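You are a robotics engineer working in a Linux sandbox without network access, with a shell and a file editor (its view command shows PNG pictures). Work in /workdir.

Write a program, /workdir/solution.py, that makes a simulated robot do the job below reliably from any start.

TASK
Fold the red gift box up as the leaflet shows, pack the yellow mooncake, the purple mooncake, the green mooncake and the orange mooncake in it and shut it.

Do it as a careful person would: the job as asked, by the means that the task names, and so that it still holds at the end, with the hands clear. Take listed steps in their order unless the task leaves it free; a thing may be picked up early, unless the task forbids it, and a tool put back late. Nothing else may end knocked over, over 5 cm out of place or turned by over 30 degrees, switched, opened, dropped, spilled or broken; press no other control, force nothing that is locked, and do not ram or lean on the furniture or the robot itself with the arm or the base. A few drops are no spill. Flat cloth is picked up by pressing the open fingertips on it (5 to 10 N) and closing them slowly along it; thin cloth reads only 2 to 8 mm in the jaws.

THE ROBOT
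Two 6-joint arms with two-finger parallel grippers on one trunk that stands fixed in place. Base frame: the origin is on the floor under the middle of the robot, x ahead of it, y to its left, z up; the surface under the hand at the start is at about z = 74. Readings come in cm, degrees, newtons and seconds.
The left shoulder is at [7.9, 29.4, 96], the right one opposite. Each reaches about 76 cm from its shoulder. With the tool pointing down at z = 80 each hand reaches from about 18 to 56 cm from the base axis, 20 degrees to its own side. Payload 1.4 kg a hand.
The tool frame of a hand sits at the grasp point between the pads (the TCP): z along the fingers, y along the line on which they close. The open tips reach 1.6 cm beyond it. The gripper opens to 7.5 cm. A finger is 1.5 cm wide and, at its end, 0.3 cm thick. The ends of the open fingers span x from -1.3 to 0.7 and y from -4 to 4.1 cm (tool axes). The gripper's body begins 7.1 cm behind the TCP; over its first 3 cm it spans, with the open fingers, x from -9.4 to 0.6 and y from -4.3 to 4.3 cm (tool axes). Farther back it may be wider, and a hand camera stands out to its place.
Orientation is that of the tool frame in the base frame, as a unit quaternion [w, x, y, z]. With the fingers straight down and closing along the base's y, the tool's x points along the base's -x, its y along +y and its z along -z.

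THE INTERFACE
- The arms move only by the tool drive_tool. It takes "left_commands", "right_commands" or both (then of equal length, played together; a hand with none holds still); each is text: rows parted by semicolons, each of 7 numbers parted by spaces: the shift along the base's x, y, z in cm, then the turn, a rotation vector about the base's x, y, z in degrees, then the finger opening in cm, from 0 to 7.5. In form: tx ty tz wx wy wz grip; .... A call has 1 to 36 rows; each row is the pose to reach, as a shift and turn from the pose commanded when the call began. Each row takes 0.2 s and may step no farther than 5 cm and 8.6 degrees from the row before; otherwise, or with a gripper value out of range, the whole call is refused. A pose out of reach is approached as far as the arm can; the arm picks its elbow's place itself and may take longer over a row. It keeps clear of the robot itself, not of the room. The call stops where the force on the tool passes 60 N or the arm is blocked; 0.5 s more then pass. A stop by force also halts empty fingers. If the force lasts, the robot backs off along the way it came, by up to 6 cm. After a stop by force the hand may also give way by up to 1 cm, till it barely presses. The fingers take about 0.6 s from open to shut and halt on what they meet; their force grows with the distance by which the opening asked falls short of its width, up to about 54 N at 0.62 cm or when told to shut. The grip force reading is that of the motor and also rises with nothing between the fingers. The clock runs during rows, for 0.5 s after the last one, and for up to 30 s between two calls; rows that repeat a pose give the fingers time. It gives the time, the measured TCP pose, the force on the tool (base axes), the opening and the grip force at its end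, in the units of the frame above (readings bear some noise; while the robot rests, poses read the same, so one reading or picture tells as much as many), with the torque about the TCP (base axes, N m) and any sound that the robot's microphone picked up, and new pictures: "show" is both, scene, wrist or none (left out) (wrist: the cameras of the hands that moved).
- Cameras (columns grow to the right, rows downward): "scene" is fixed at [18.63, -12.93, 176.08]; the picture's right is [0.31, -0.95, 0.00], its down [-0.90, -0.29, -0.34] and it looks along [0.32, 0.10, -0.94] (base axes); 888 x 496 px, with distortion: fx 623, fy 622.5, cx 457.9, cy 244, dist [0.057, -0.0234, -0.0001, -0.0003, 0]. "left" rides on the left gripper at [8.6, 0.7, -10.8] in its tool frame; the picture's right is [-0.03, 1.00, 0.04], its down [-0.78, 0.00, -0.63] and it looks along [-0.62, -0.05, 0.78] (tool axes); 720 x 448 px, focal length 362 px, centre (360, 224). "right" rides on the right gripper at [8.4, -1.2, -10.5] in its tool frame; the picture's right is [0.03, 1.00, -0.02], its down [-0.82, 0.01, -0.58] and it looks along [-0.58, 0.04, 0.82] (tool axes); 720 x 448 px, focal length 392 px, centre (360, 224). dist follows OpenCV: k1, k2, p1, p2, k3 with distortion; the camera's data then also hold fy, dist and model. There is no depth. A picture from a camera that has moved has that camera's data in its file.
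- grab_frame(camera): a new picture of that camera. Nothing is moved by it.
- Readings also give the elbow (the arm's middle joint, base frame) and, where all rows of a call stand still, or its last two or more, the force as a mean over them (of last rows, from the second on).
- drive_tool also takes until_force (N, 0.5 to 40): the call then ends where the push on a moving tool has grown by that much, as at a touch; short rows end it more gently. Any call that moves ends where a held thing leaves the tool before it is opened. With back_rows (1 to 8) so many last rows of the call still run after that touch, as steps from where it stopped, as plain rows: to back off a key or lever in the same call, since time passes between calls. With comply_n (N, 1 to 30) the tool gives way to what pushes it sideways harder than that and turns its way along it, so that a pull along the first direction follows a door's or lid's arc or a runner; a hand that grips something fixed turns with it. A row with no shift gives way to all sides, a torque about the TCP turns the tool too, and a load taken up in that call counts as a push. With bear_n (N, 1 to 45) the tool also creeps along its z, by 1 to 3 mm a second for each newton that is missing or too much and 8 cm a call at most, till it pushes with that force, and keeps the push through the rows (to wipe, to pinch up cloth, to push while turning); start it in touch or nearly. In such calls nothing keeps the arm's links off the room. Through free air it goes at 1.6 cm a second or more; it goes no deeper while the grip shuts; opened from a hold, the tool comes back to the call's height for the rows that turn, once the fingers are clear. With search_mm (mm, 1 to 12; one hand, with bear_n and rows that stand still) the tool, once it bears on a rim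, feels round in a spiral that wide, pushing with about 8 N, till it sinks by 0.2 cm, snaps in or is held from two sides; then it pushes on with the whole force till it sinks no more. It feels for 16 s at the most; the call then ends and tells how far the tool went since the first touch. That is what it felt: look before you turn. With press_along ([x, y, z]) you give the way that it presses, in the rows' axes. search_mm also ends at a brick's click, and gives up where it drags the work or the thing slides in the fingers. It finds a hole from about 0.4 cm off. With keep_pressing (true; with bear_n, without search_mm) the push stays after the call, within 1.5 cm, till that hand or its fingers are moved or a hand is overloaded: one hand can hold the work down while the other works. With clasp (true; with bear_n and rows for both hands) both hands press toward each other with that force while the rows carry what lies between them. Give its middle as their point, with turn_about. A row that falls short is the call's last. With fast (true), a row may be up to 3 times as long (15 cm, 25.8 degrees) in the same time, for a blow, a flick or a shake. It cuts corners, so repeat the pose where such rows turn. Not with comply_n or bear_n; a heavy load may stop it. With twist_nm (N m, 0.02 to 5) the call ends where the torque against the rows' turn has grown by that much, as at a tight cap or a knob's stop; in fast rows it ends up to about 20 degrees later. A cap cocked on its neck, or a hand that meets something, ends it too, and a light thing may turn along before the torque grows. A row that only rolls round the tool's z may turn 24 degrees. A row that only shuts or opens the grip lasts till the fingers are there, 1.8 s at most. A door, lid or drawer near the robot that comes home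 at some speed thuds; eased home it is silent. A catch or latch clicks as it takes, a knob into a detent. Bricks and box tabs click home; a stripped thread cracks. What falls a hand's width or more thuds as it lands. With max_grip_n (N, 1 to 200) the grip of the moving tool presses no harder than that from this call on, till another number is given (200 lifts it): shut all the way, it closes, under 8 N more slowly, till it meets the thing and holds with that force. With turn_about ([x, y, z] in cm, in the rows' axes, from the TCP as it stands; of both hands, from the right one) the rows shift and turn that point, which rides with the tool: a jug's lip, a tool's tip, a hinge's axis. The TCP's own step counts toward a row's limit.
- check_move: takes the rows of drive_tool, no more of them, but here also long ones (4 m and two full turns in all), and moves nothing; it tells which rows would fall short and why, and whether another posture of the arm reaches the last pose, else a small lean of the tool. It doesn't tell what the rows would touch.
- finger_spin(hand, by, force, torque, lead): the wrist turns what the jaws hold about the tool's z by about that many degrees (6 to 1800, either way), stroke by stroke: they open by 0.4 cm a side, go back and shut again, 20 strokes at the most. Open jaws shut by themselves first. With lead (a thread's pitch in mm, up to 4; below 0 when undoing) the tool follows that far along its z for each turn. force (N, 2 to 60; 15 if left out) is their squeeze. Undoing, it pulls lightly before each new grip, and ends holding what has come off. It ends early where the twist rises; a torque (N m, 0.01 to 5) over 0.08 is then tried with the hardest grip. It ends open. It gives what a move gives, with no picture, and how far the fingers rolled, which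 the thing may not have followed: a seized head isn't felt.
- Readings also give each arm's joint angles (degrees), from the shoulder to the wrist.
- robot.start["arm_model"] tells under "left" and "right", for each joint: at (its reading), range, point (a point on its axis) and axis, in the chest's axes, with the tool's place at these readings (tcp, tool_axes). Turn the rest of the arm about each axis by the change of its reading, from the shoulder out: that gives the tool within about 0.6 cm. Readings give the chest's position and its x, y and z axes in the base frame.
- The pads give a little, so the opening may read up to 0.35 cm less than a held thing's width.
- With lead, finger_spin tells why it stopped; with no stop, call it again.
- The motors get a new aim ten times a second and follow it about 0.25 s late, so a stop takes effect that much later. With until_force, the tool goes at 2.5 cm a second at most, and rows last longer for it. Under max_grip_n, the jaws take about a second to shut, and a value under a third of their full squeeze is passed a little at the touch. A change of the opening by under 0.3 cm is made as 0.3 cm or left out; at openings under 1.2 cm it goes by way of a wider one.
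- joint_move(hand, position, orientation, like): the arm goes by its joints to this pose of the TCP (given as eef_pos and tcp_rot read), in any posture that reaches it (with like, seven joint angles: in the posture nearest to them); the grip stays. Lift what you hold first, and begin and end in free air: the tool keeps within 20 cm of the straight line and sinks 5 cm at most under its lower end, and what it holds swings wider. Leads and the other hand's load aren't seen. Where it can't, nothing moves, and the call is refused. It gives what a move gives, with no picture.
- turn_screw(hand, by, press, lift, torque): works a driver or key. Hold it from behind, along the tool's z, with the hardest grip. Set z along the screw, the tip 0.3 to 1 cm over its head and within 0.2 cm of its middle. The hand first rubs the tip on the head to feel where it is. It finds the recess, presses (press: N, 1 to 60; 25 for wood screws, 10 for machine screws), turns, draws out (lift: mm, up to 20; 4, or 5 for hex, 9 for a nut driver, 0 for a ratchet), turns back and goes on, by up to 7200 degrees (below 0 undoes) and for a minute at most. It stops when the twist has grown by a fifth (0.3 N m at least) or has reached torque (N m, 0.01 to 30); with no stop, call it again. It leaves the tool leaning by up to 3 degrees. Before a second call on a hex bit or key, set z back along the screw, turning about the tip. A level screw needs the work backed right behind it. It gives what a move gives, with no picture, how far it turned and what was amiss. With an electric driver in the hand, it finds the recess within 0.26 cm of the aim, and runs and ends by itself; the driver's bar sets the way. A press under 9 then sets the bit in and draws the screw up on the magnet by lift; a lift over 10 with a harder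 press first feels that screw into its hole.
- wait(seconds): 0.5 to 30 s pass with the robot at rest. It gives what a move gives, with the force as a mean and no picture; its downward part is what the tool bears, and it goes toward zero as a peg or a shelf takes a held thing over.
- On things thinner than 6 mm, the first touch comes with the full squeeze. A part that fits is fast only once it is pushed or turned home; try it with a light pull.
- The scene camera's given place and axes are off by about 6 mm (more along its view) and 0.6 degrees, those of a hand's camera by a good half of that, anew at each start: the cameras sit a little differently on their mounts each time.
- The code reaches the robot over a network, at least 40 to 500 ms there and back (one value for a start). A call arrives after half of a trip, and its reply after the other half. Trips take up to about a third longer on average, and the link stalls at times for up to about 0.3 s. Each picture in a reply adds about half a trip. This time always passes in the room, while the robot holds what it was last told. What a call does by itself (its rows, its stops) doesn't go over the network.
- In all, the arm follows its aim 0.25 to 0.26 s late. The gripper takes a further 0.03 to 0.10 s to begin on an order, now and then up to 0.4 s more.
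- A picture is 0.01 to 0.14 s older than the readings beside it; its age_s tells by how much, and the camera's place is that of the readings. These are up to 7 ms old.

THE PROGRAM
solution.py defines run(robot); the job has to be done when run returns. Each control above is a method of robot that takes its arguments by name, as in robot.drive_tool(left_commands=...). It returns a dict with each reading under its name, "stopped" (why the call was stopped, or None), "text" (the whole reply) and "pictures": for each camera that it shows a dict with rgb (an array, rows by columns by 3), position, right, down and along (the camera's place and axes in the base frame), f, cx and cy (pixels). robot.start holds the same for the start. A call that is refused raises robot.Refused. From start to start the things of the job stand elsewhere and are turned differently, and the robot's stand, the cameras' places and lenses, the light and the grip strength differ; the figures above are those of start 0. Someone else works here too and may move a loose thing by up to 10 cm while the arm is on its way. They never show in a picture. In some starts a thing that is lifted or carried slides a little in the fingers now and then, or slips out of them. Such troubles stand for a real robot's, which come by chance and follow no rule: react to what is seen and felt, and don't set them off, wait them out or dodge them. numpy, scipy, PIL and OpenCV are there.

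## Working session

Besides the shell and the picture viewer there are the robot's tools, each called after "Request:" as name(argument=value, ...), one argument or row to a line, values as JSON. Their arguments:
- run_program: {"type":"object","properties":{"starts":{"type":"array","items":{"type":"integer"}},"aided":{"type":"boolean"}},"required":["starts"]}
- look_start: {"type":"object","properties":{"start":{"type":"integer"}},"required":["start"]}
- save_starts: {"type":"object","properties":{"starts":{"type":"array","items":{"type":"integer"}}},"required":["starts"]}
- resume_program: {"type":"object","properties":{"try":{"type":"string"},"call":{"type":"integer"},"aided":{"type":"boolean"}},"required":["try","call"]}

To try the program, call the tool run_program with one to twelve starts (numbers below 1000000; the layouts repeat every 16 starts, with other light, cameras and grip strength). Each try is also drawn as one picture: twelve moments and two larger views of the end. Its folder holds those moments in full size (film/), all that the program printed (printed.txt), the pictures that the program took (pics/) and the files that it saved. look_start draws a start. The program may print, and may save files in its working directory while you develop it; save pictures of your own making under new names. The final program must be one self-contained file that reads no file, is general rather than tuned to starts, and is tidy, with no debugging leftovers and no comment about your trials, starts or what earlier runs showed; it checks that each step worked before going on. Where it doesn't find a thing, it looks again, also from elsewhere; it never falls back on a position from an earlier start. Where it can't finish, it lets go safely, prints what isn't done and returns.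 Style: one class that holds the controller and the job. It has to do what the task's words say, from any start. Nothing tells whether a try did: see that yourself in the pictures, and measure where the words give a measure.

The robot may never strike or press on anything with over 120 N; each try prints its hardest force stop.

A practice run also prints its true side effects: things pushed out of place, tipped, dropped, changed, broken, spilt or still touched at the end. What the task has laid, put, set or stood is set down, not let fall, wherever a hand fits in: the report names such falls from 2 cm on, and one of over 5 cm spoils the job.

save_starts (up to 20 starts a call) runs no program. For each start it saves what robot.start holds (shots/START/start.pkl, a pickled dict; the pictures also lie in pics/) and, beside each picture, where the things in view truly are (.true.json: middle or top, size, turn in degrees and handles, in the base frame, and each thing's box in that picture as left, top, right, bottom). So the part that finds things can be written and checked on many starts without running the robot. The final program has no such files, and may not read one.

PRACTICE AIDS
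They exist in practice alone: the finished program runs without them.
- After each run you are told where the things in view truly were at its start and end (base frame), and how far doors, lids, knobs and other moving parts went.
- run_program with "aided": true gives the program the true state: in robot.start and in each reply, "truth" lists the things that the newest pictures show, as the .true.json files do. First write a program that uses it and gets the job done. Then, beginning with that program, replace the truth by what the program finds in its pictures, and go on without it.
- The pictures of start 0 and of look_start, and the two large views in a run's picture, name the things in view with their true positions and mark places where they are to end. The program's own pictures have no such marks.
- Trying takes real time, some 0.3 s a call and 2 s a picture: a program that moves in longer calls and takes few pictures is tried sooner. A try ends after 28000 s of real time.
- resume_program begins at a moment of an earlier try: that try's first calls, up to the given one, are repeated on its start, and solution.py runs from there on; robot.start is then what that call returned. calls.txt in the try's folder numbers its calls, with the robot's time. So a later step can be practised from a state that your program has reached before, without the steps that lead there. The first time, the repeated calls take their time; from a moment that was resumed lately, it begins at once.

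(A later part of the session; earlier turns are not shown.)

View /workdir/v/m.png

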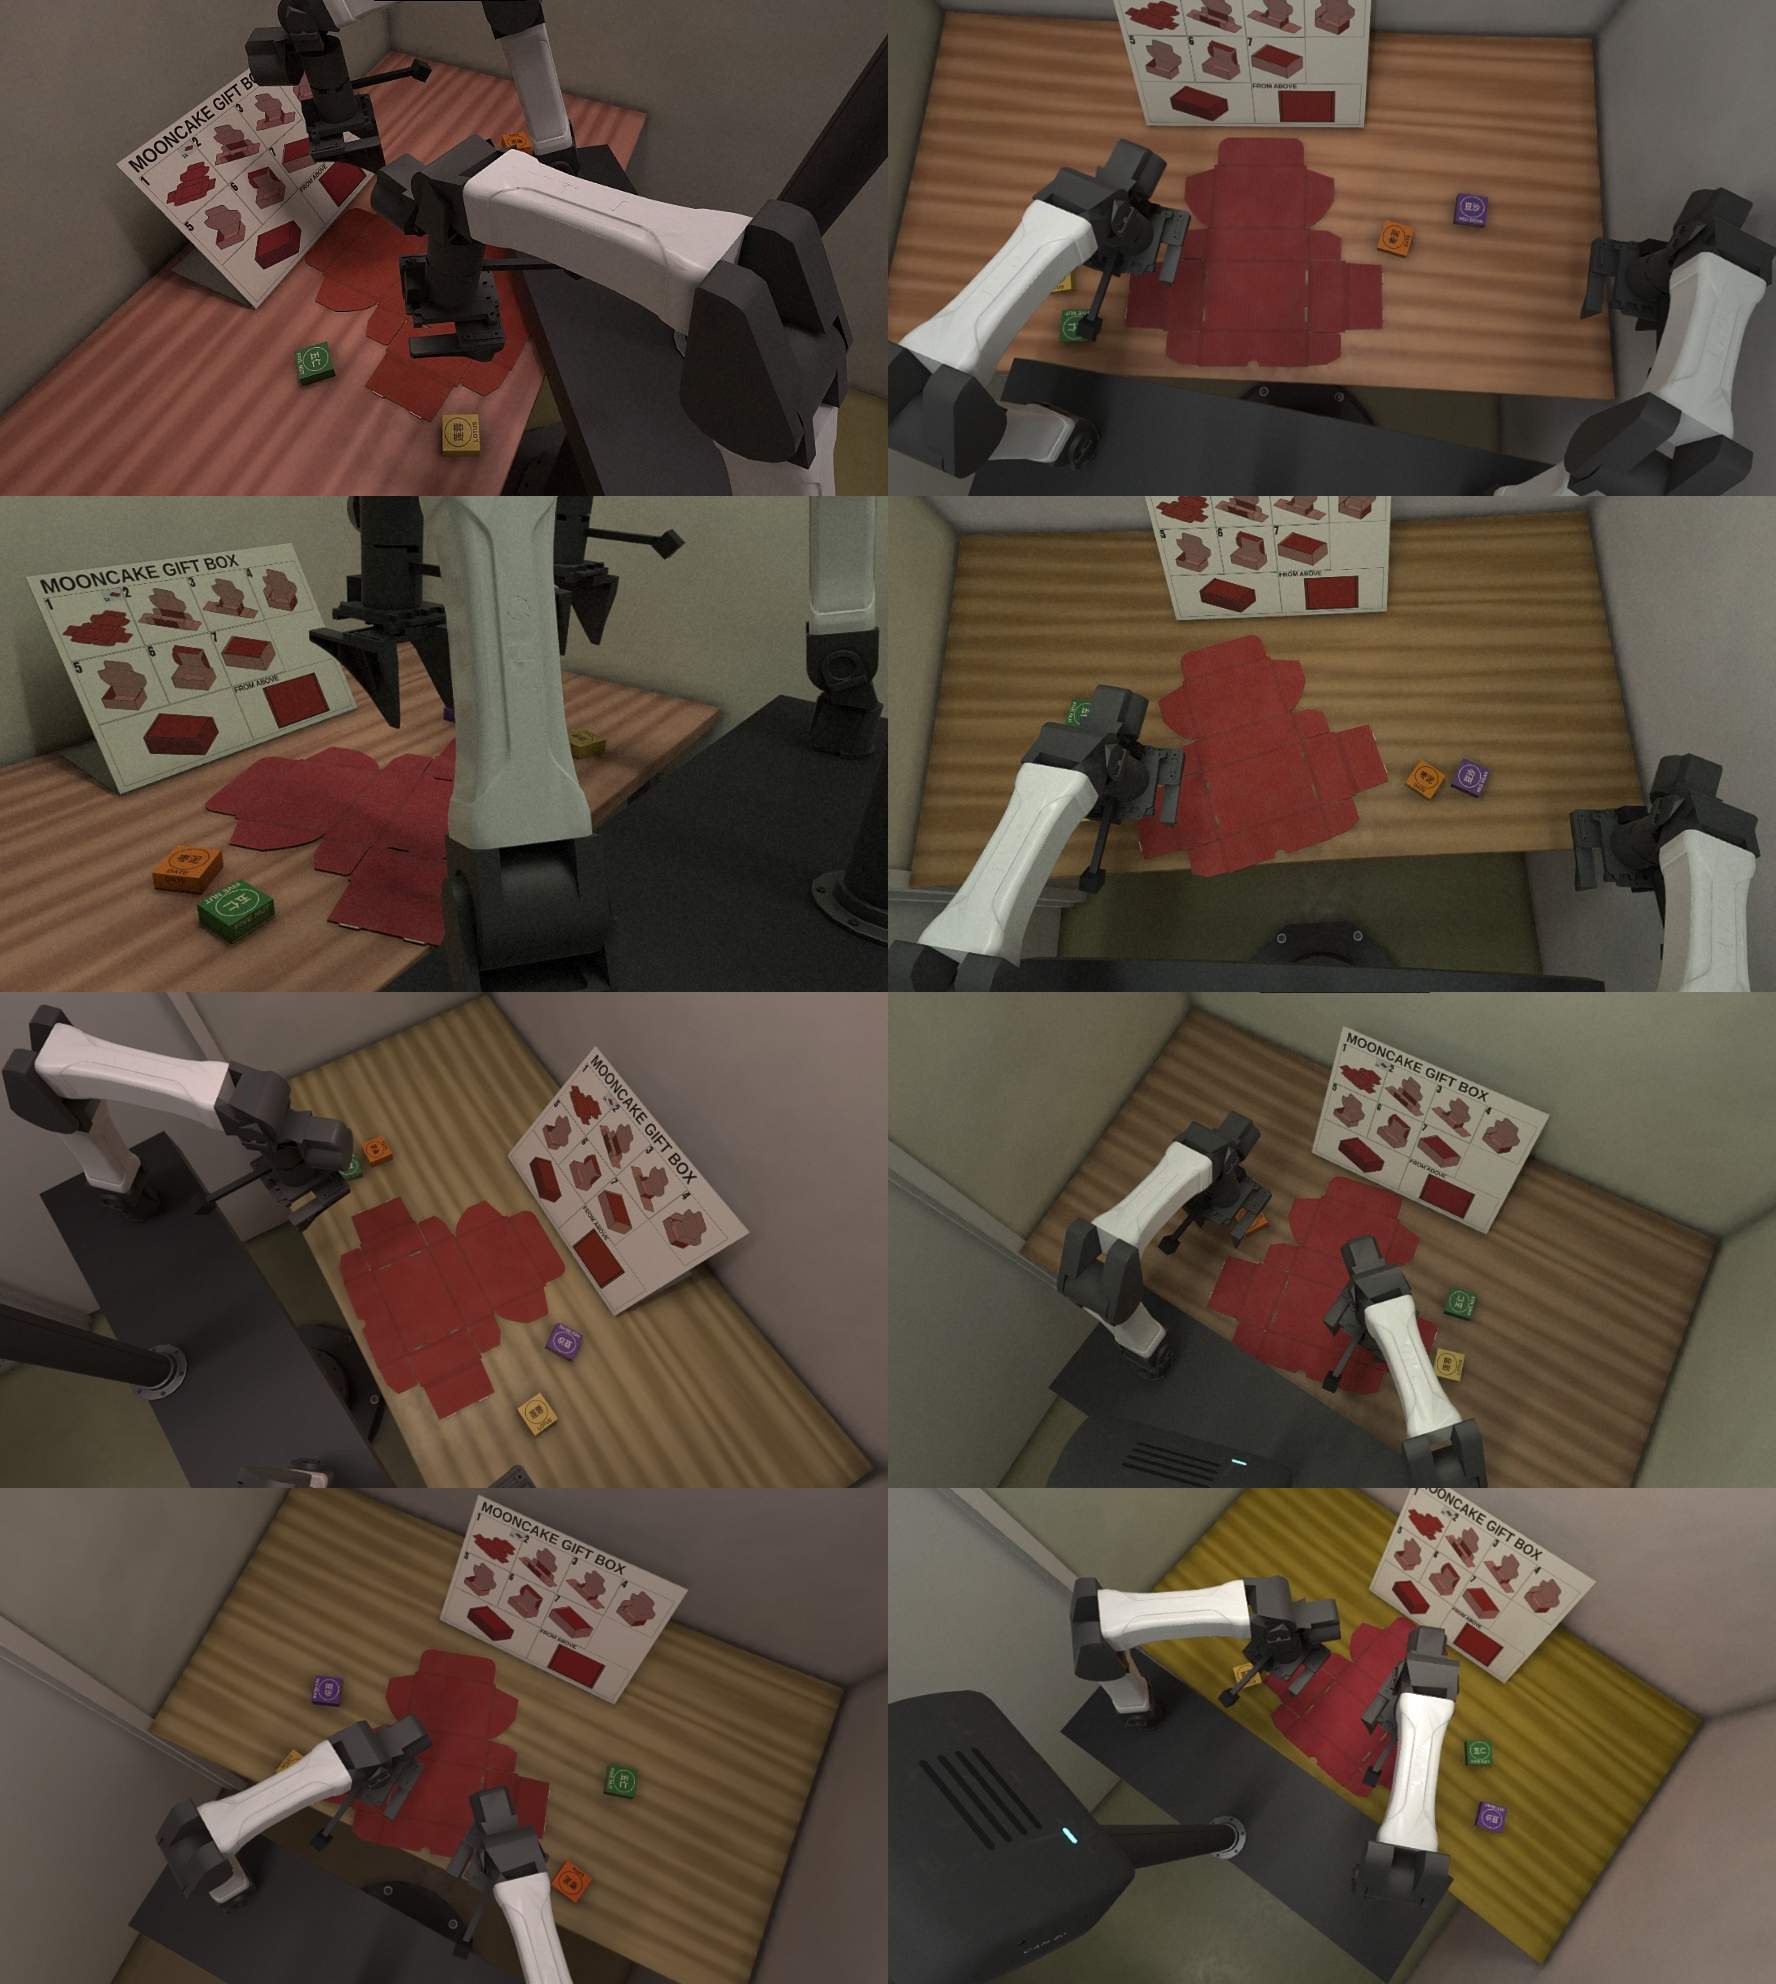

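```bash
cd /workdir; cat > tr.py <<'E'
import json,pickle,numpy as np
def truth(i):
    T={}
    for c in ['scene','right','left']:
        d=json.load(open(f'/workdir/shots/{i}/pics/000_{c}.true.json'))
        for k,v in d.items():
            if isinstance(v,list):
                for e in v: T[e['name']]=e
    return T
def start(i): return pickle.load(open(f'/workdir/shots/{i}/start.pkl','rb'))
E
python3 -c "
from tr import *
for i in range(8,24):
    T=truth(i);s=start(i)
    b=T['red gift box']
    print(i,b['centre'],b['size'],b['yaw'],[ (T.get(n+' mooncake',{'centre':[]})['centre'][:2]) for n in ['yellow','purple','green','orange']],T['green mooncake']['size'], np.round(s['pictures']['scene']['position']),s['pictures']['scene']['f'])
A={}
for i in range(24):
    T=truth(i);b=T['red gift box'];c=np.array(b['centre'])
    ax=[e['axis'] for k,e in T.items() if k.endswith('front wall')]
    a=np.radians(b['yaw']+90)
    R=np.array([[np.cos(a),np.sin(a),0],[-np.sin(a),np.cos(a),0],[0,0,1]])
    for k,e in T.items():
        if 'pivot' in e:
            A.setdefault(k,[]).append(np.r_[R@(e['centre']-c),R@(e['pivot']-c),R@e['axis'],R@(e.get('handles',[c])[0]-c),e['shut_open'],e['now']])
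        elif 'moon' not in k and k not in A and k!='red gift box' and i==0: print(k,e)
np.set_printoptions(suppress=True,linewidth=200,precision=2)
for k,v in A.items(): print(k[13:].ljust(18),len(v),np.mean(v,0))
"

```

```text
8 [23.3, -22.5, 73.8] [19.6, 12.8, 0.3] -130.0 [[29.8, 1.9], [], [49.8, -13.6], [4.3, -59.7]] [5.2, 5.2, 2.5] [ 37.  30. 149.] 526.8
9 [34.4, 10.7, 73.5] [19.6, 12.8, 0.3] -80.0 [[30.8, 46.2], [57.3, -25.2], [23.2, 39.9], [49.3, -12.5]] [5.5, 5.5, 2.3] [ 19.  -7. 182.] 598.6
10 [39.6, -2.0, 74.6] [19.6, 12.8, 0.3] -65.0 [[38.3, -30.8], [59.1, -28.3], [42.0, 27.1], [51.6, 26.7]] [5.2, 5.2, 2.2] [ -8.  55. 119.] 679.2
11 [45.4, 11.4, 74.9] [19.6, 12.8, 0.3] -70.0 [[41.2, 40.3], [48.7, -27.0], [58.0, 45.0], [48.0, -18.7]] [5.4, 5.4, 2.3] [ 22.  -4. 182.] 591.4
12 [38.4, -12.4, 73.5] [19.6, 12.8, 0.3] -102.0 [[43.1, -43.5], [56.1, -36.7], [43.2, 21.2], [50.8, 20.9]] [5.3, 5.3, 2.5] [ 25. -38. 173.] 502.6
13 [31.5, 10.6, 75.1] [19.6, 12.8, 0.3] -76.0 [[36.3, -15.9], [47.4, 48.1], [48.5, -11.9], [40.7, 34.5]] [5.4, 5.4, 2.6] [  8.  -9. 209.] 665.8
14 [40.5, 7.6, 73.6] [19.6, 12.8, 0.3] -72.0 [[30.8, 35.0], [48.5, 38.0], [60.0, -24.8], [37.1, -24.3]] [5.8, 5.8, 2.5] [ 18.  -4. 212.] 672.4
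15 [32.3, -4.9, 74.7] [19.6, 12.8, 0.3] -95.0 [[27.4, 21.7], [33.2, -45.2], [44.3, -34.9], [39.5, 28.2]] [5.8, 5.8, 2.6] [ 12. -20. 179.] 441.0
16 [41.1, 4.8, 74.2] [19.6, 12.8, 0.3] -88.0 [[48.2, 31.4], [59.1, -26.0], [50.6, 41.9], [30.7, -20.9]] [5.3, 5.3, 2.4] [  5.   8. 211.] 672.4
17 [30.5, -1.2, 73.3] [19.6, 12.8, 0.3] -144.0 [[48.1, -42.2], [36.5, 33.5], [40.3, -34.8], [59.5, 36.4]] [5.4, 5.4, 2.3] [ 14.  -7. 183.] 544.7
18 [31.3, 3.1, 75.1] [19.6, 12.8, 0.3] -77.0 [[47.7, -17.3], [26.5, 32.5], [37.4, -28.9], [45.0, 39.2]] [5.7, 5.7, 2.4] [ 18. -38. 208.] 624.3
19 [41.1, -5.2, 75.0] [19.6, 12.8, 0.3] -87.0 [[69.1, 21.0], [35.0, -37.3], [35.6, 38.4], [59.6, -29.0]] [5.6, 5.6, 2.5] [ 29. -16. 184.] 560.1
20 [37.2, 1.9, 73.3] [19.6, 12.8, 0.3] -87.0 [[52.5, 18.7], [40.0, -32.6], [28.5, -21.5], [44.8, 35.9]] [5.3, 5.3, 2.4] [ 27.  24. 177.] 379.8
21 [32.4, -5.8, 75.0] [19.6, 12.8, 0.3] -108.0 [[38.5, 33.1], [34.0, -49.9], [47.4, -32.9], [50.1, 15.8]] [5.8, 5.8, 2.4] [  8.  16. 178.] 419.3
22 [45.2, 13.5, 73.2] [19.6, 12.8, 0.3] -53.0 [[69.6, -20.7], [53.0, 46.9], [58.6, -10.8], [39.5, 40.7]] [5.3, 5.3, 2.2] [ 32. -24. 180.] 558.5
23 [41.7, 15.5, 75.0] [19.6, 12.8, 0.3] -70.0 [[61.6, 51.1], [50.2, -21.0], [70.4, 4.7], [49.6, 43.8]] [5.8, 5.8, 2.3] [ 28.   0. 188.] 425.7
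red gift box inside {'name': 'red gift box inside', 'top': [41.5, 4.8, 74.3], 'size': [15.2, 10.1], 'yaw': -88.0}
right front ear    16 [ -9.43 -12.34   0.    -9.63  -9.49   0.    -1.     0.     0.    -9.01 -14.68   0.    90.     0.     0.  ]
front wall         20 [-9.52 -0.01  0.   -6.41 -0.    0.   -0.    1.    0.    0.    0.    0.   90.    0.    0.  ]
left front ear     20 [-9.46 12.35  0.   -9.65  9.49  0.    1.    0.    0.   -9.07 14.67  0.   90.    0.    0.  ]
left wall top      21 [-0.03 16.51  0.   -0.04 16.13  0.    1.    0.    0.    0.    0.    0.   90.    0.    0.  ]
left outer wall    22 [-0.03 13.01  0.   -0.02  9.83  0.    1.    0.    0.    0.    0.    0.   90.    0.    0.  ]
left inner wall    20 [-0.03 19.93  0.   -0.03 16.83  0.    1.    0.    0.   -0.03 22.25  0.   90.    0.    0.  ]
right outer wall   18 [  0.02 -13.     0.     0.02  -9.82   0.    -1.    -0.     0.     0.     0.     0.    90.     0.     0.  ]
right wall top     17 [  0.01 -16.47   0.     0.02 -16.11   0.    -1.     0.     0.     0.     0.     0.    90.     0.     0.  ]
right inner wall   13 [  0.01 -19.91   0.    -0.02 -16.81   0.    -1.     0.     0.    -0.01 -22.23   0.    90.     0.     0.  ]
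left back ear      17 [ 9.4  12.39  0.    9.6   9.51  0.    1.    0.    0.    9.01 14.75  0.   90.    0.    0.  ]
back wall          12 [ 9.57  0.03  0.    6.39  0.03  0.    0.   -1.    0.    0.    0.    0.   90.    0.    0.  ]
right back ear     10 [  9.41 -12.35   0.     9.64  -9.5    0.    -1.     0.     0.     9.01 -14.67   0.    90.     0.     0.  ]
right lid wing     5 [ 19.08 -11.06   0.    18.78  -8.74   0.    -1.     0.     0.    20.44 -13.31   0.    90.     0.     0.  ]
lid                8 [18.95  0.01  0.   12.69  0.02  0.    0.   -1.    0.    0.    0.    0.   90.    0.    0.  ]
left lid wing      6 [19.03 11.14  0.   18.75  8.78  0.    1.    0.    0.   20.37 13.38  0.   90.    0.    0.  ]
tuck flap          2 [27.93 -0.03  0.   25.18 -0.01  0.   -0.   -1.    0.   29.96 -0.06  0.   90.    0.    0.  ]
```

```bash
cd /workdir; cat > solution.py <<'E'
import numpy as np, os, time
from scipy.spatial.transform import Rotation as Rot
def q2R(q): return Rot.from_quat([q[1],q[2],q[3],q[0]]).as_matrix()
def R2q(R):
    q=Rot.from_matrix(R).as_quat(); return [float(q[3]),float(q[0]),float(q[1]),float(q[2])]
DOWN=np.diag([-1.,1,-1])
def rot(ax,d): return Rot.from_euler(ax,d,degrees=True).as_matrix()
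def run(robot):
    print(os.getcwd(), [m for m in dir(robot) if not m.startswith('_')])
    t=time.time()
    def jm(h,p,R):
        try:
            r=robot.joint_move(hand=h,position=list(map(float,p)),orientation=R2q(R))
            print(time.time()-t,r['text'])
        except robot.Refused as e: print('refused',e)
    jm('right',[35,-35,100],DOWN)
    jm('left',[35,35,100],DOWN)
    r=robot.grab_frame(camera='scene'); print(r.keys(), r['text'])
    jm('left',[62,8,88],rot('y',-40)@DOWN)
    r=robot.grab_frame(camera='left'); print(time.time()-t)
    jm('left',[66,12,96],rot('y',-45)@DOWN)
    r=robot.grab_frame(camera='left')
    jm('left',[45,5,92],rot('y',25)@DOWN)
    r=robot.grab_frame(camera='left')
    jm('left',[35,20,85],rot('y',25)@DOWN)
    r=robot.grab_frame(camera='left')
    r=robot.drive_tool(left_commands='0 0 2 0 0 0 0;0 0 4 0 0 0 0;0 0 4 0 0 0 0;0 0 4 0 0 0 0',show='both')
    print(r.keys(), r['text'], r.get('truth'))
    print(robot.check_move(left_commands='0 0 2 0 0 0 0;60 0 4 0 0 0 0'))
E
```

```text
(no output)
```

Request:
run_program(
  starts=[0],
  aided=true,
)

```text
start 0: the program ran to its end; ended at 9 s after 13 calls; force stops 0; side effects: none; picture: runs/003_start0/film.png
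truly, at the start (base frame, cm): red gift box middle [41.1, 4.8, 74.2], turned -88.0 degrees; yellow mooncake middle [48.2, 31.4, 75.2], turned -49.0 degrees; red gift box inside top [41.5, 4.8, 74.3], turned -88.0 degrees; purple mooncake middle [59.1, -26.0, 75.2], turned -62.0 degrees; green mooncake middle [50.6, 41.9, 75.2], turned 158.0 degrees; orange mooncake middle [30.7, -20.9, 75.2], turned 83.0 degrees; red gift box right front ear middle [32.0, -7.8, 74.2], turned to -0.0 degrees (shut 90.0, open 0.0); red gift box front wall middle [31.6, 4.5, 74.2], turned to 0.0 degrees (shut 90.0, open 0.0); red gift box left front ear middle [31.3, 16.9, 74.2], turned to -0.0 degrees (shut 90.0, open 0.0); red gift box left wall top middle [40.6, 21.3, 74.2], turned to 0.0 degrees (shut 90.0, open 0.0); red gift box left outer wall middle [40.7, 17.8, 74.2], turned to 0.0 degrees (shut 90.0, open 0.0); red gift box left inner wall middle [40.5, 24.7, 74.2], turned to 0.0 degrees (shut 90.0, open 0.0); red gift box right outer wall middle [41.5, -8.2, 74.2], turned to 0.0 degrees (shut 90.0, open 0.0); red gift box right wall top middle [41.6, -11.7, 74.2], turned to 0.0 degrees (shut 90.0, open 0.0); red gift box right inner wall middle [41.7, -15.1, 74.2], turned to 0.0 degrees (shut 90.0, open 0.0); red gift box left back ear middle [50.1, 17.4, 74.2], turned to 0.0 degrees (shut 90.0, open 0.0)
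truly, at the end (base frame, cm): red gift box middle [41.1, 4.8, 74.2], turned -88.0 degrees; yellow mooncake middle [48.2, 31.4, 75.2], turned -49.0 degrees; red gift box inside top [41.5, 4.8, 74.3], turned -88.0 degrees; purple mooncake middle [59.1, -26.0, 75.2], turned -62.0 degrees; green mooncake middle [50.6, 41.9, 75.2], turned 158.0 degrees; orange mooncake middle [30.7, -20.9, 75.2], turned 83.0 degrees; red gift box left front ear middle [31.3, 16.9, 74.2], turned to -0.0 degrees (shut 90.0, open 0.0); red gift box left wall top middle [40.6, 21.3, 74.2], turned to 0.0 degrees (shut 90.0, open 0.0); red gift box left outer wall middle [40.7, 17.8, 74.2], turned to 0.0 degrees (shut 90.0, open 0.0); red gift box left inner wall middle [40.5, 24.7, 74.2], turned to 0.0 degrees (shut 90.0, open 0.0); red gift box left back ear middle [50.1, 17.4, 74.2], turned to 0.0 degrees (shut 90.0, open 0.0); red gift box front wall middle [31.6, 4.5, 74.2], turned to 0.0 degrees (shut 90.0, open 0.0); red gift box back wall middle [50.6, 5.1, 74.2], turned to -0.0 degrees (shut 90.0, open 0.0); red gift box left lid wing middle [59.8, 16.4, 74.2], turned to 0.0 degrees (shut 90.0, open 0.0); red gift box right front ear middle [32.0, -7.8, 74.2], turned to -0.0 degrees (shut 90.0, open 0.0); red gift box right outer wall middle [41.5, -8.2, 74.2], turned to 0.0 degrees (shut 90.0, open 0.0)
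truly, parts that move: red gift box right front ear turns from 90 (shut) to 0 (open) degrees: -0 at the start, -0 to -0 on the way, -0 at the end; red gift box front wall turns from 90 (shut) to 0 (open) degrees: 0 at the start, 0 to 0 on the way, 0 at the end; red gift box left front ear turns from 90 (shut) to 0 (open) degrees: -0 at the start, -0 to -0 on the way, -0 at the end; red gift box left wall top turns from 90 (shut) to 0 (open) degrees: 0 at the start, 0 to 0 on the way, 0 at the end; red gift box left outer wall turns from 90 (shut) to 0 (open) degrees: 0 at the start, 0 to 0 on the way, 0 at the end; red gift box left inner wall turns from 90 (shut) to 0 (open) degrees: 0 at the start, 0 to 0 on the way, 0 at the end; red gift box right outer wall turns from 90 (shut) to 0 (open) degrees: 0 at the start, 0 to 0 on the way, 0 at the end; red gift box right wall top turns from 90 (shut) to 0 (open) degrees: 0 at the start, 0 to 0 on the way, 0 at the end
: 'red gift box inside', 'top': [41.5, 4.8, 74.3], 'size': [15.2, 10.1], 'yaw': -88.0}, {'name': 'purple mooncake', 'centre': [59.1, -26.0, 75.2], 'size': [5.3, 5.3, 2.4], 'yaw': -62.0, 'tilt': 0, 'foot_top_z': [74.0, 76.4]}, {'name': 'green mooncake', 'centre': [50.6, 41.9, 75.2], 'size': [5.3, 5.3, 2.4], 'yaw': 158.0, 'tilt': 0, 'foot_top_z': [74.0, 76.4]}, {'name': 'orange mooncake', 'centre': [30.7, -20.9, 75.2], 'size': [5.3, 5.3, 2.4], 'yaw': 83.0, 'tilt': 0, 'foot_top_z': [74.0, 76.4]}, {'name': 'red gift box left front ear', 'centre': [31.3, 16.9, 74.2], 'handles': [[31.6, 19.2, 74.2]], 'moves': 'turns', 'axis': [1.0, 0.03, 0.0], 'pivot': [31.2, 14.0, 74.2], 'now': -0.0, 'shut_open': [90.0, 0.0]}, {'name': 'red gift box left wall top', 'centre': [40.6, 21.3, 74.2], 'moves': 'turns', 'axis': [1.0, 0.03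, 0.0], 'pivot': [40.6, 20.9, 74.2], 'now': 0.0, 'shut_open': [90.0, 0.0]}, {'name': 'red gift box left outer wall', 'centre': [40.7, 17.8, 74.2], 'moves': 'turns', 'axis': [1.0, 0.03, 0.0], 'pivot': [40.8, 14.6, 74.2], 'now': 0.0, 'shut_open': [90.0, 0.0]}, {'name': 'red gift box left inner wall', 'centre': [40.5, 24.7, 74.2], 'handles': [[40.4, 27.0, 74.2]], 'moves': 'turns', 'axis': [1.0, 0.03, 0.0], 'pivot': [40.6, 21.6, 74.2], 'now': 0.0, 'shut_open': [90.0, 0.0]}, {'name': 'red gift box left back ear', 'centre': [50.1, 17.4, 74.2], 'handles': [[49.7, 19.8, 74.2]], 'moves': 'turns', 'axis': [1.0, 0.03, 0.0], 'pivot': [50.4, 14.6, 74.2], 'now': 0.0, 'shut_open': [90.0, 0.0]}, {'name': 'red gift box front wall', 'centre': [31.6, 4.5, 74.2], 'moves': 'turns', 'axis': [-0.03, 1.0, 0.0], 'pivot': [34.7, 4.6, 74.2], 'now': 0.0, 'shut_open': [90.0, 0.0]}, {'name': 'red gift box back wall', 'centre': [50.6, 5.1, 74.2], 'moves': 'turns', 'axis': [0.03, -1.0, 0.0], 'pivot': [47.5, 5.0, 74.2], 'now': -0.0, 'shut_open': [90.0, 0.0]}, {'name': 'red gift box left lid wing', 'centre': [59.8, 16.4, 74.2], 'handles': [[61.1, 18.7, 74.2]], 'moves': 'turns', 'axis': [1.0, 0.03, 0.0], 'pivot': [59.6, 14.1, 74.2], 'now': 0.0, 'shut_open': [90.0, 0.0]}, {'name': 'red gift box right front ear', 'centre': [32.0, -7.8, 74.2], 'handles': [[32.5, -10.1, 74.2]], 'moves': 'turns', 'axis': [-1.0, -0.03, 0.0], 'pivot': [31.7, -5.0, 74.2], 'now': -0.0, 'shut_open': [90.0, 0.0]}, {'name': 'red gift box right outer wall', 'centre': [41.5, -8.2, 74.2], 'moves': 'turns', 'axis': [-1.0, -0.03, 0.0], 'pivot': [41.4, -5.0, 74.2], 'now': 0.0, 'shut_open': [90.0, 0.0]}], 'pictures': {}}
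```

```bash
cd /workdir; ls -R runs/003_start0; cut -c1-700 runs/003_start0/printed.txt | grep -v '^right_\|^chest' | head -120; cat runs/003_start0/calls.txt | cut -c1-200
```

```text
runs/003_start0:
calls.txt
film
film.png
pics
printed.txt
solution.py

runs/003_start0/film:
00_0s.png
01_0s.png
02_3s.png
03_3s.png
04_3s.png
05_3s.png
06_9s.png
07_9s.png
08_9s.png
09_9s.png
10_9s.png
11_9s.png

runs/003_start0/pics:
000_left.json
000_left.png
000_right.json
000_right.png
000_scene.json
000_scene.png
003_scene.json
003_scene.png
005_left.json
005_left.png
007_left.json
007_left.png
009_left.json
009_left.png
011_left.json
011_left.png
012_left.json
012_left.png
012_scene.json
012_scene.png
/workdir/runs/003_start0 ['Refused', 'start']
0.9327695369720459 t: 1.4
left_eef_pos: [33.99, 19.78, 97.68]
left_tcp_rot: [-0.002, 0.005, 1.0, -0.004]
left_wrist_force: [-0.5, -0.8, -0.1]
left_torque: [0.04, 0.01, 0.01]
left_width: 7.49
left_gripper_force: 0.0
left_joint angles: [17.4, 14.9, 0.0, 88.4, 76.7, 89.6, 16.8]
left_elbow: [14.4, 27.39, 121.5]
1.6513009071350098 t: 2.5
left_eef_pos: [35.1, 34.97, 99.54]
left_tcp_rot: [0.002, -0.023, 1.0, 0.001]
left_wrist_force: [-1.4, 0.6, -1.4]
left_torque: [0.01, 0.0, 0.01]
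left_width: 7.49
left_gripper_force: 0.1
left_joint angles: [-8.7, 14.6, 0.0, 84.5, 80.7, 90.1, -6.1]
left_elbow: [14.5, 31.31, 121.49]
dict_keys(['stopped', 'text', 'taken', 'truth', 'pictures']) taken
3.381014108657837 t: 4.1
left_eef_pos: [59.74, 6.79, 86.88]
left_tcp_rot: [0.304, 0.038, 0.952, -0.003]
left_wrist_force: [-6.3, 1.8, -0.2]
left_torque: [0.07, 0.04, -0.03]
left_width: 7.49
left_gripper_force: 0.1
left_joint angles: [25.8, 55.3, 0.0, 52.7, 38.7, 103.0, 17.2]
left_elbow: [27.29, 19.71, 110.99]
3.841459035873413
4.60674786567688 t: 5.4
left_eef_pos: [66.73, 12.18, 98.18]
left_tcp_rot: [0.412, -0.016, 0.911, -0.008]
left_wrist_force: [-4.5, 1.9, -0.2]
left_torque: [-0.06, -0.07, 0.05]
left_width: 7.49
left_gripper_force: 0.1
left_joint angles: [19.1, 60.2, 0.0, 24.2, 48.6, 104.2, 14.9]
left_elbow: [29.5, 21.9, 109.1]
refused it found no way there; nothing moved
6.561307907104492 t: 7.3
left_eef_pos: [35.27, 20.22, 84.1]
left_tcp_rot: [-0.215, -0.001, 0.977, 0.012]
left_wrist_force: [2.7, -1.4, -1.1]
left_torque: [0.05, -0.07, 0.0]
left_width: 7.49
left_gripper_force: 0.1
left_joint angles: [14.1, 47.2, 0.0, 79.6, 77.7, 85.4, 13.3]
left_elbow: [26.68, 24.82, 114.0]
dict_keys(['stopped', 'text', 't', 'left_eef_pos', 'left_tcp_rot', 'left_wrist_force', 'left_mean force', 'left_torque', 'left_width', 'left_gripper_force', 'left_joint angles', 'left_elbow', 'right_eef_pos', 'right_tcp_rot', 'right_wrist_force', 'right_mean force', 'right_torque', 'right_width', 'right_gripper_force', 'right_joint angles', 'right_elbow', "left joints allow a turn about the tool's z of", 'chest position', 'chest axes', 'truth', 'pictures']) t: 8.9
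left_eef_pos: [34.82, 20.18, 88.17]
left_tcp_rot: [-0.225, -0.003, 0.974, 0.008]
left_wrist_force: [0.2, 0.1, -1.7]
left_mean force: [0.05, 0.02, -1.42]
left_torque: [0.03, -0.01, 0.01]
left_width: 0.0
left_gripper_force: 38.2
left_joint angles: [14.1, 43.9, 0.0, 76.4, 85.2, 84.7, 13.2]
left_elbow: [25.69, 25.09, 115.0]
left joints allow a turn about the tool's z of: [130.0, -100.0]
{'stopped': None, 'text': 'left hand would fall short: row 1, 2 (row 1: joint 4 at its end (1 is at the shoulder); short by 0.9 cm and 0.0 degrees; no clear posture reaches the last pose from here)', 'left hand would fall short': 'row 1, 2 (row 1: joint 4 at its end (1 is at the shoulder); short by 0.9 cm and 0.0 degrees; no clear posture reaches the last pose from here)', 'truth': [{'name': 'red gift box', 'centre': [41.1, 4.8, 74.2], 'size': [19.6, 12.8, 0.3], 'yaw': -88.0, 'tilt': 0, 'foot_top_z': [74.0, 74.3]}, {'name': 'yellow mooncake', 'centre': [48.2, 31.4, 75.2], 'size': [5.3, 5.3, 2.4], 'yaw': -49.0, 'tilt': 0, 'foot_top_z': [74.0, 76.4]}, {'name': 'red gift box inside', 'top': [41
1 1.4 s joint_move
2 2.5 s joint_move
3 2.8 s grab_frame
4 4.1 s joint_move
5 4.2 s grab_frame
6 5.4 s joint_move
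7 5.5 s grab_frame
8 5.8 s grab_frame
9 7.3 s joint_move
10 7.5 s grab_frame
11 8.9 s drive_tool
12 9.1 s check_move
```

View /workdir/runs/003_start0/film.png

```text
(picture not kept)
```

```bash
cd /workdir; cat > mont.py <<'E'
import cv2,numpy as np,sys
def mont(files,out='/workdir/v/m.png',cols=2,w=None,flip=True):
    ims=[]
    for f in files:
        im=cv2.imread(f)
        if flip and ('_left' in f or '_right' in f): im=np.ascontiguousarray(im[::-1,::-1])
        im=np.clip(255*(im/255.)**0.75,0,255).astype(np.uint8)
        if w: im=cv2.resize(im,(w,int(im.shape[0]*w/im.shape[1])),interpolation=cv2.INTER_AREA)
        cv2.putText(im,'/'.join(f.split('/')[-3::2]),(4,14),0,0.5,(0,255,255),1)
        ims.append(im)
    H=max(i.shape[0] for i in ims);W=max(i.shape[1] for i in ims)
    rows=(len(ims)+cols-1)//cols
    m=np.zeros((rows*H,cols*W,3),np.uint8)
    for k,i in enumerate(ims): m[k//cols*H:k//cols*H+i.shape[0],k%cols*W:k%cols*W+i.shape[1]]=i
    cv2.imwrite(out,m)
if __name__=='__main__':
    mont(sys.argv[3:],cols=int(sys.argv[1]),w=int(sys.argv[2]) or None)
E
cd runs/003_start0/pics; python3 /workdir/mont.py 2 0 005_left.png 007_left.png 011_left.png 012_left.png
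```

```text
(no output)
```

View /workdir/v/m.png

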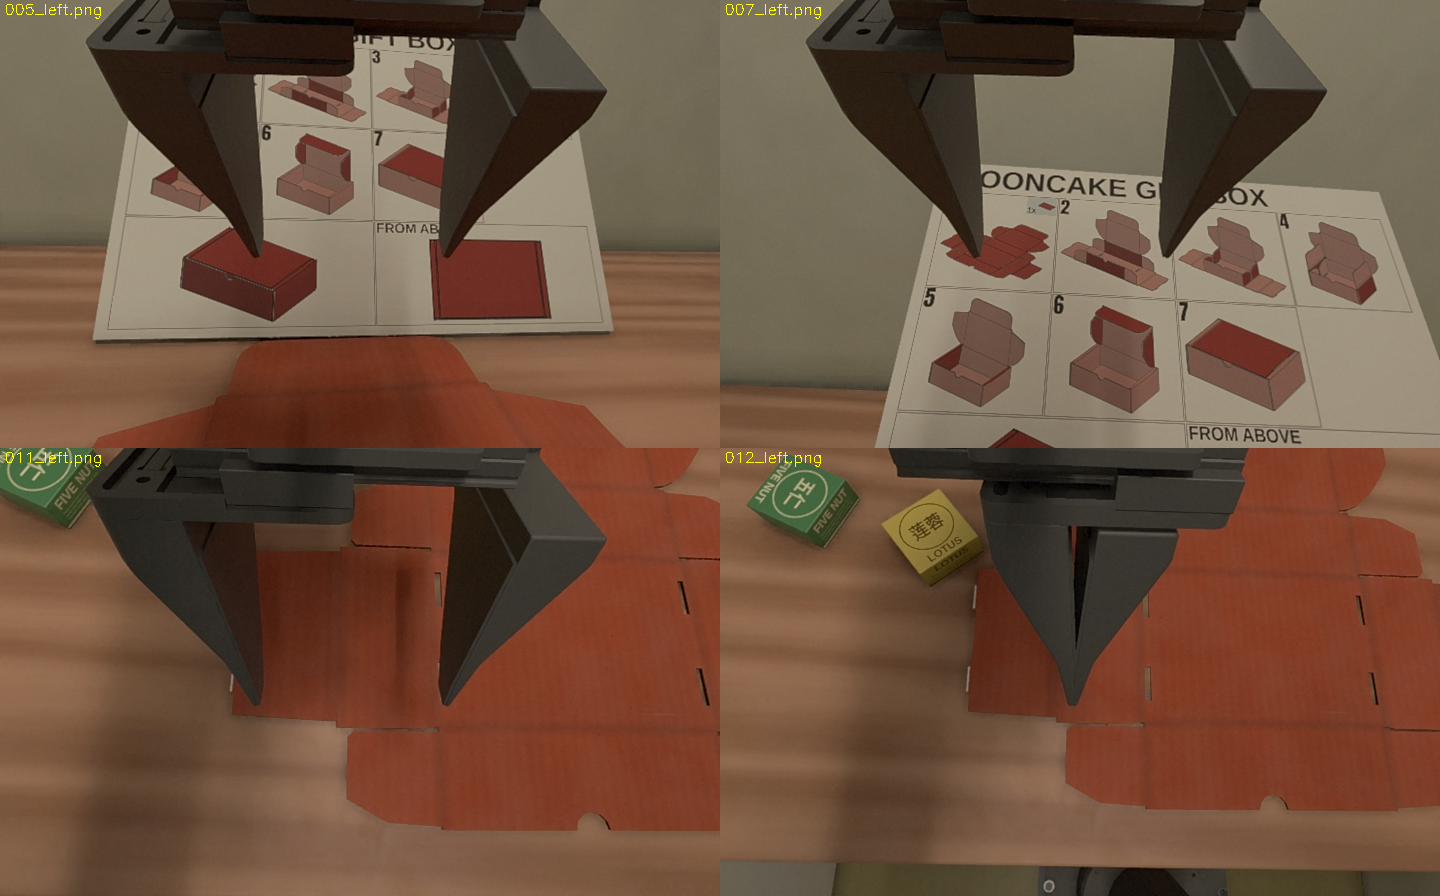

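```bash
cd /workdir; python3 -c "
import cv2,numpy as np
im=cv2.imread('runs/003_start0/pics/007_left.png')[::-1,::-1]
c=im[190:430,180:700]
c=np.clip(255*(c/255.)**0.7,0,255).astype(np.uint8)
cv2.imwrite('v/leaf.png',cv2.resize(c,None,fx=3,fy=3,interpolation=cv2.INTER_CUBIC))
from tr import *
def proj(p,P):
    d=P-p['position']; z=d@p['along']; x=d@p['right']/z; y=d@p['down']/z
    if 'dist' in p:
        k1,k2,p1,p2,k3=p['dist']; r=x*x+y*y; g=1+k1*r+k2*r*r+k3*r**3
        x,y=x*g+2*p1*x*y+p2*(r+2*x*x),y*g+p1*(r+2*y*y)+2*p2*x*y
    return np.stack([p['f']*x+p['cx'],p.get('fy',p['f'])*y+p['cy']],-1)
for i in range(24):
    s=start(i);print(i,[(c,p['rgb'].shape,p['f'],p.get('model'),p.get('dist')) for c,p in s['pictures'].items()])
i=12
s=start(i);b=truth(i)['red gift box'];p=s['pictures']['scene']
a=np.radians(b['yaw']+90);S=22
u,v=np.meshgrid(np.arange(52*S),np.arange(52*S));X=35-v/S;Y=26-u/S
P=np.stack([b['centre'][0]+X*np.cos(a)-Y*np.sin(a),b['centre'][1]+X*np.sin(a)+Y*np.cos(a),0*X+b['centre'][2]+.15],-1)
uv=proj(p,P).astype(np.float32)
o=cv2.remap(p['rgb'][...,::-1].copy(),uv[...,0],uv[...,1],cv2.INTER_CUBIC)
o=np.clip(o*1.8,0,255).astype(np.uint8)
cv2.imwrite('v/rect.png',o)
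"
```

```text
0 [('scene', (496, 888, 3), 623.0, 'radial', array([ 0.057 , -0.0234, -0.0001, -0.0003,  0.    ])), ('right', (448, 720, 3), 391.7, None, None), ('left', (448, 720, 3), 361.6, None, None)]
1 [('scene', (496, 888, 3), 659.2, 'radial', array([ 0.0391, -0.0047, -0.0012,  0.0001,  0.    ])), ('right', (448, 720, 3), 320.6, None, None), ('left', (448, 720, 3), 399.1, None, None)]
2 [('scene', (496, 888, 3), 665.8, 'radial', array([ 0.0994, -0.0187, -0.0001, -0.0004,  0.    ])), ('right', (448, 720, 3), 376.0, None, None), ('left', (448, 720, 3), 320.9, None, None)]
3 [('scene', (496, 888, 3), 642.0, 'radial', array([ 0.0971, -0.0157, -0.0011, -0.0005,  0.    ])), ('right', (448, 720, 3), 395.3, None, None), ('left', (448, 720, 3), 345.9, None, None)]
4 [('scene', (496, 888, 3), 624.6, 'radial', array([ 0.0481, -0.0191,  0.0006, -0.0006,  0.    ])), ('right', (448, 720, 3), 371.0, None, None), ('left', (448, 720, 3), 390.1, None, None)]
5 [('scene', (496, 888, 3), 622.9, 'radial', array([ 0.0796, -0.0212, -0.0012, -0.0015,  0.    ])), ('right', (448, 720, 3), 400.4, None, None), ('left', (448, 720, 3), 351.7, None, None)]
6 [('scene', (496, 888, 3), 324.0, 'radial', array([ 0.0691,  0.0041, -0.0005, -0.0004,  0.    ])), ('right', (448, 720, 3), 385.5, None, None), ('left', (448, 720, 3), 325.6, None, None)]
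7 [('scene', (496, 888, 3), 458.0, 'radial', array([ 0.0747, -0.0151,  0.0006,  0.0007,  0.    ])), ('right', (448, 720, 3), 347.2, None, None), ('left', (448, 720, 3), 402.1, None, None)]
8 [('scene', (496, 888, 3), 526.8, 'radial', array([ 0.0564, -0.0106, -0.001 , -0.0002,  0.    ])), ('right', (448, 720, 3), 323.7, None, None), ('left', (448, 720, 3), 397.0, None, None)]
9 [('scene', (496, 888, 3), 598.6, 'radial', array([ 0.0632, -0.0029,  0.0013,  0.0007,  0.    ])), ('right', (448, 720, 3), 318.9, None, None), ('left', (448, 720, 3), 395.3, None, None)]
10 [('scene', (496, 888, 3), 679.2, 'radial', array([ 0.0597, -0.018 ,  0.0007, -0.    ,  0.    ])), ('right', (448, 720, 3), 389.4, None, None), ('left', (448, 720, 3), 316.9, None, None)]
11 [('scene', (496, 888, 3), 591.4, 'radial', array([ 0.1   , -0.0315,  0.001 ,  0.    ,  0.    ])), ('right', (448, 720, 3), 362.3, None, None), ('left', (448, 720, 3), 365.2, None, None)]
12 [('scene', (496, 888, 3), 502.6, 'radial', array([ 0.0969, -0.0263, -0.0003, -0.0001,  0.    ])), ('right', (448, 720, 3), 339.2, None, None), ('left', (448, 720, 3), 331.8, None, None)]
13 [('scene', (496, 888, 3), 665.8, 'radial', array([ 0.0442,  0.0008, -0.001 , -0.0004,  0.    ])), ('right', (448, 720, 3), 338.6, None, None), ('left', (448, 720, 3), 384.9, None, None)]
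14 [('scene', (496, 888, 3), 672.4, 'radial', array([ 0.0791,  0.0003, -0.0004,  0.0005,  0.    ])), ('right', (448, 720, 3), 359.4, None, None), ('left', (448, 720, 3), 333.3, None, None)]
15 [('scene', (496, 888, 3), 441.0, 'radial', array([ 0.0377, -0.0113,  0.001 ,  0.0014,  0.    ])), ('right', (448, 720, 3), 335.2, None, None), ('left', (448, 720, 3), 355.4, None, None)]
16 [('scene', (496, 888, 3), 672.4, 'radial', array([ 0.0632, -0.0308,  0.0017,  0.0003,  0.    ])), ('right', (448, 720, 3), 344.7, None, None), ('left', (448, 720, 3), 327.7, None, None)]
17 [('scene', (496, 888, 3), 544.7, 'radial', array([ 0.1   , -0.0142,  0.0008,  0.0003,  0.    ])), ('right', (448, 720, 3), 349.2, None, None), ('left', (448, 720, 3), 366.7, None, None)]
18 [('scene', (496, 888, 3), 624.3, 'radial', array([ 0.0861, -0.0204,  0.0001, -0.0013,  0.    ])), ('right', (448, 720, 3), 365.1, None, None), ('left', (448, 720, 3), 319.0, None, None)]
19 [('scene', (496, 888, 3), 560.1, 'radial', array([ 0.0557, -0.0153,  0.0012,  0.0014,  0.    ])), ('right', (448, 720, 3), 353.9, None, None), ('left', (448, 720, 3), 394.0, None, None)]
20 [('scene', (496, 888, 3), 379.8, 'radial', array([ 0.0641, -0.0296, -0.0019,  0.0003,  0.    ])), ('right', (448, 720, 3), 319.8, None, None), ('left', (448, 720, 3), 357.2, None, None)]
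21 [('scene', (496, 888, 3), 419.3, 'radial', array([ 0.1   , -0.0333,  0.0008, -0.0009,  0.    ])), ('right', (448, 720, 3), 384.6, None, None), ('left', (448, 720, 3), 340.9, None, None)]
22 [('scene', (496, 888, 3), 558.5, 'radial', array([ 0.043 , -0.0098, -0.0008,  0.0011,  0.    ])), ('right', (448, 720, 3), 330.4, None, None), ('left', (448, 720, 3), 388.8, None, None)]
23 [('scene', (496, 888, 3), 425.7, 'radial', array([ 0.0721, -0.0167,  0.0005,  0.0008,  0.    ])), ('right', (448, 720, 3), 349.4, None, None), ('left', (448, 720, 3), 400.7, None, None)]
```

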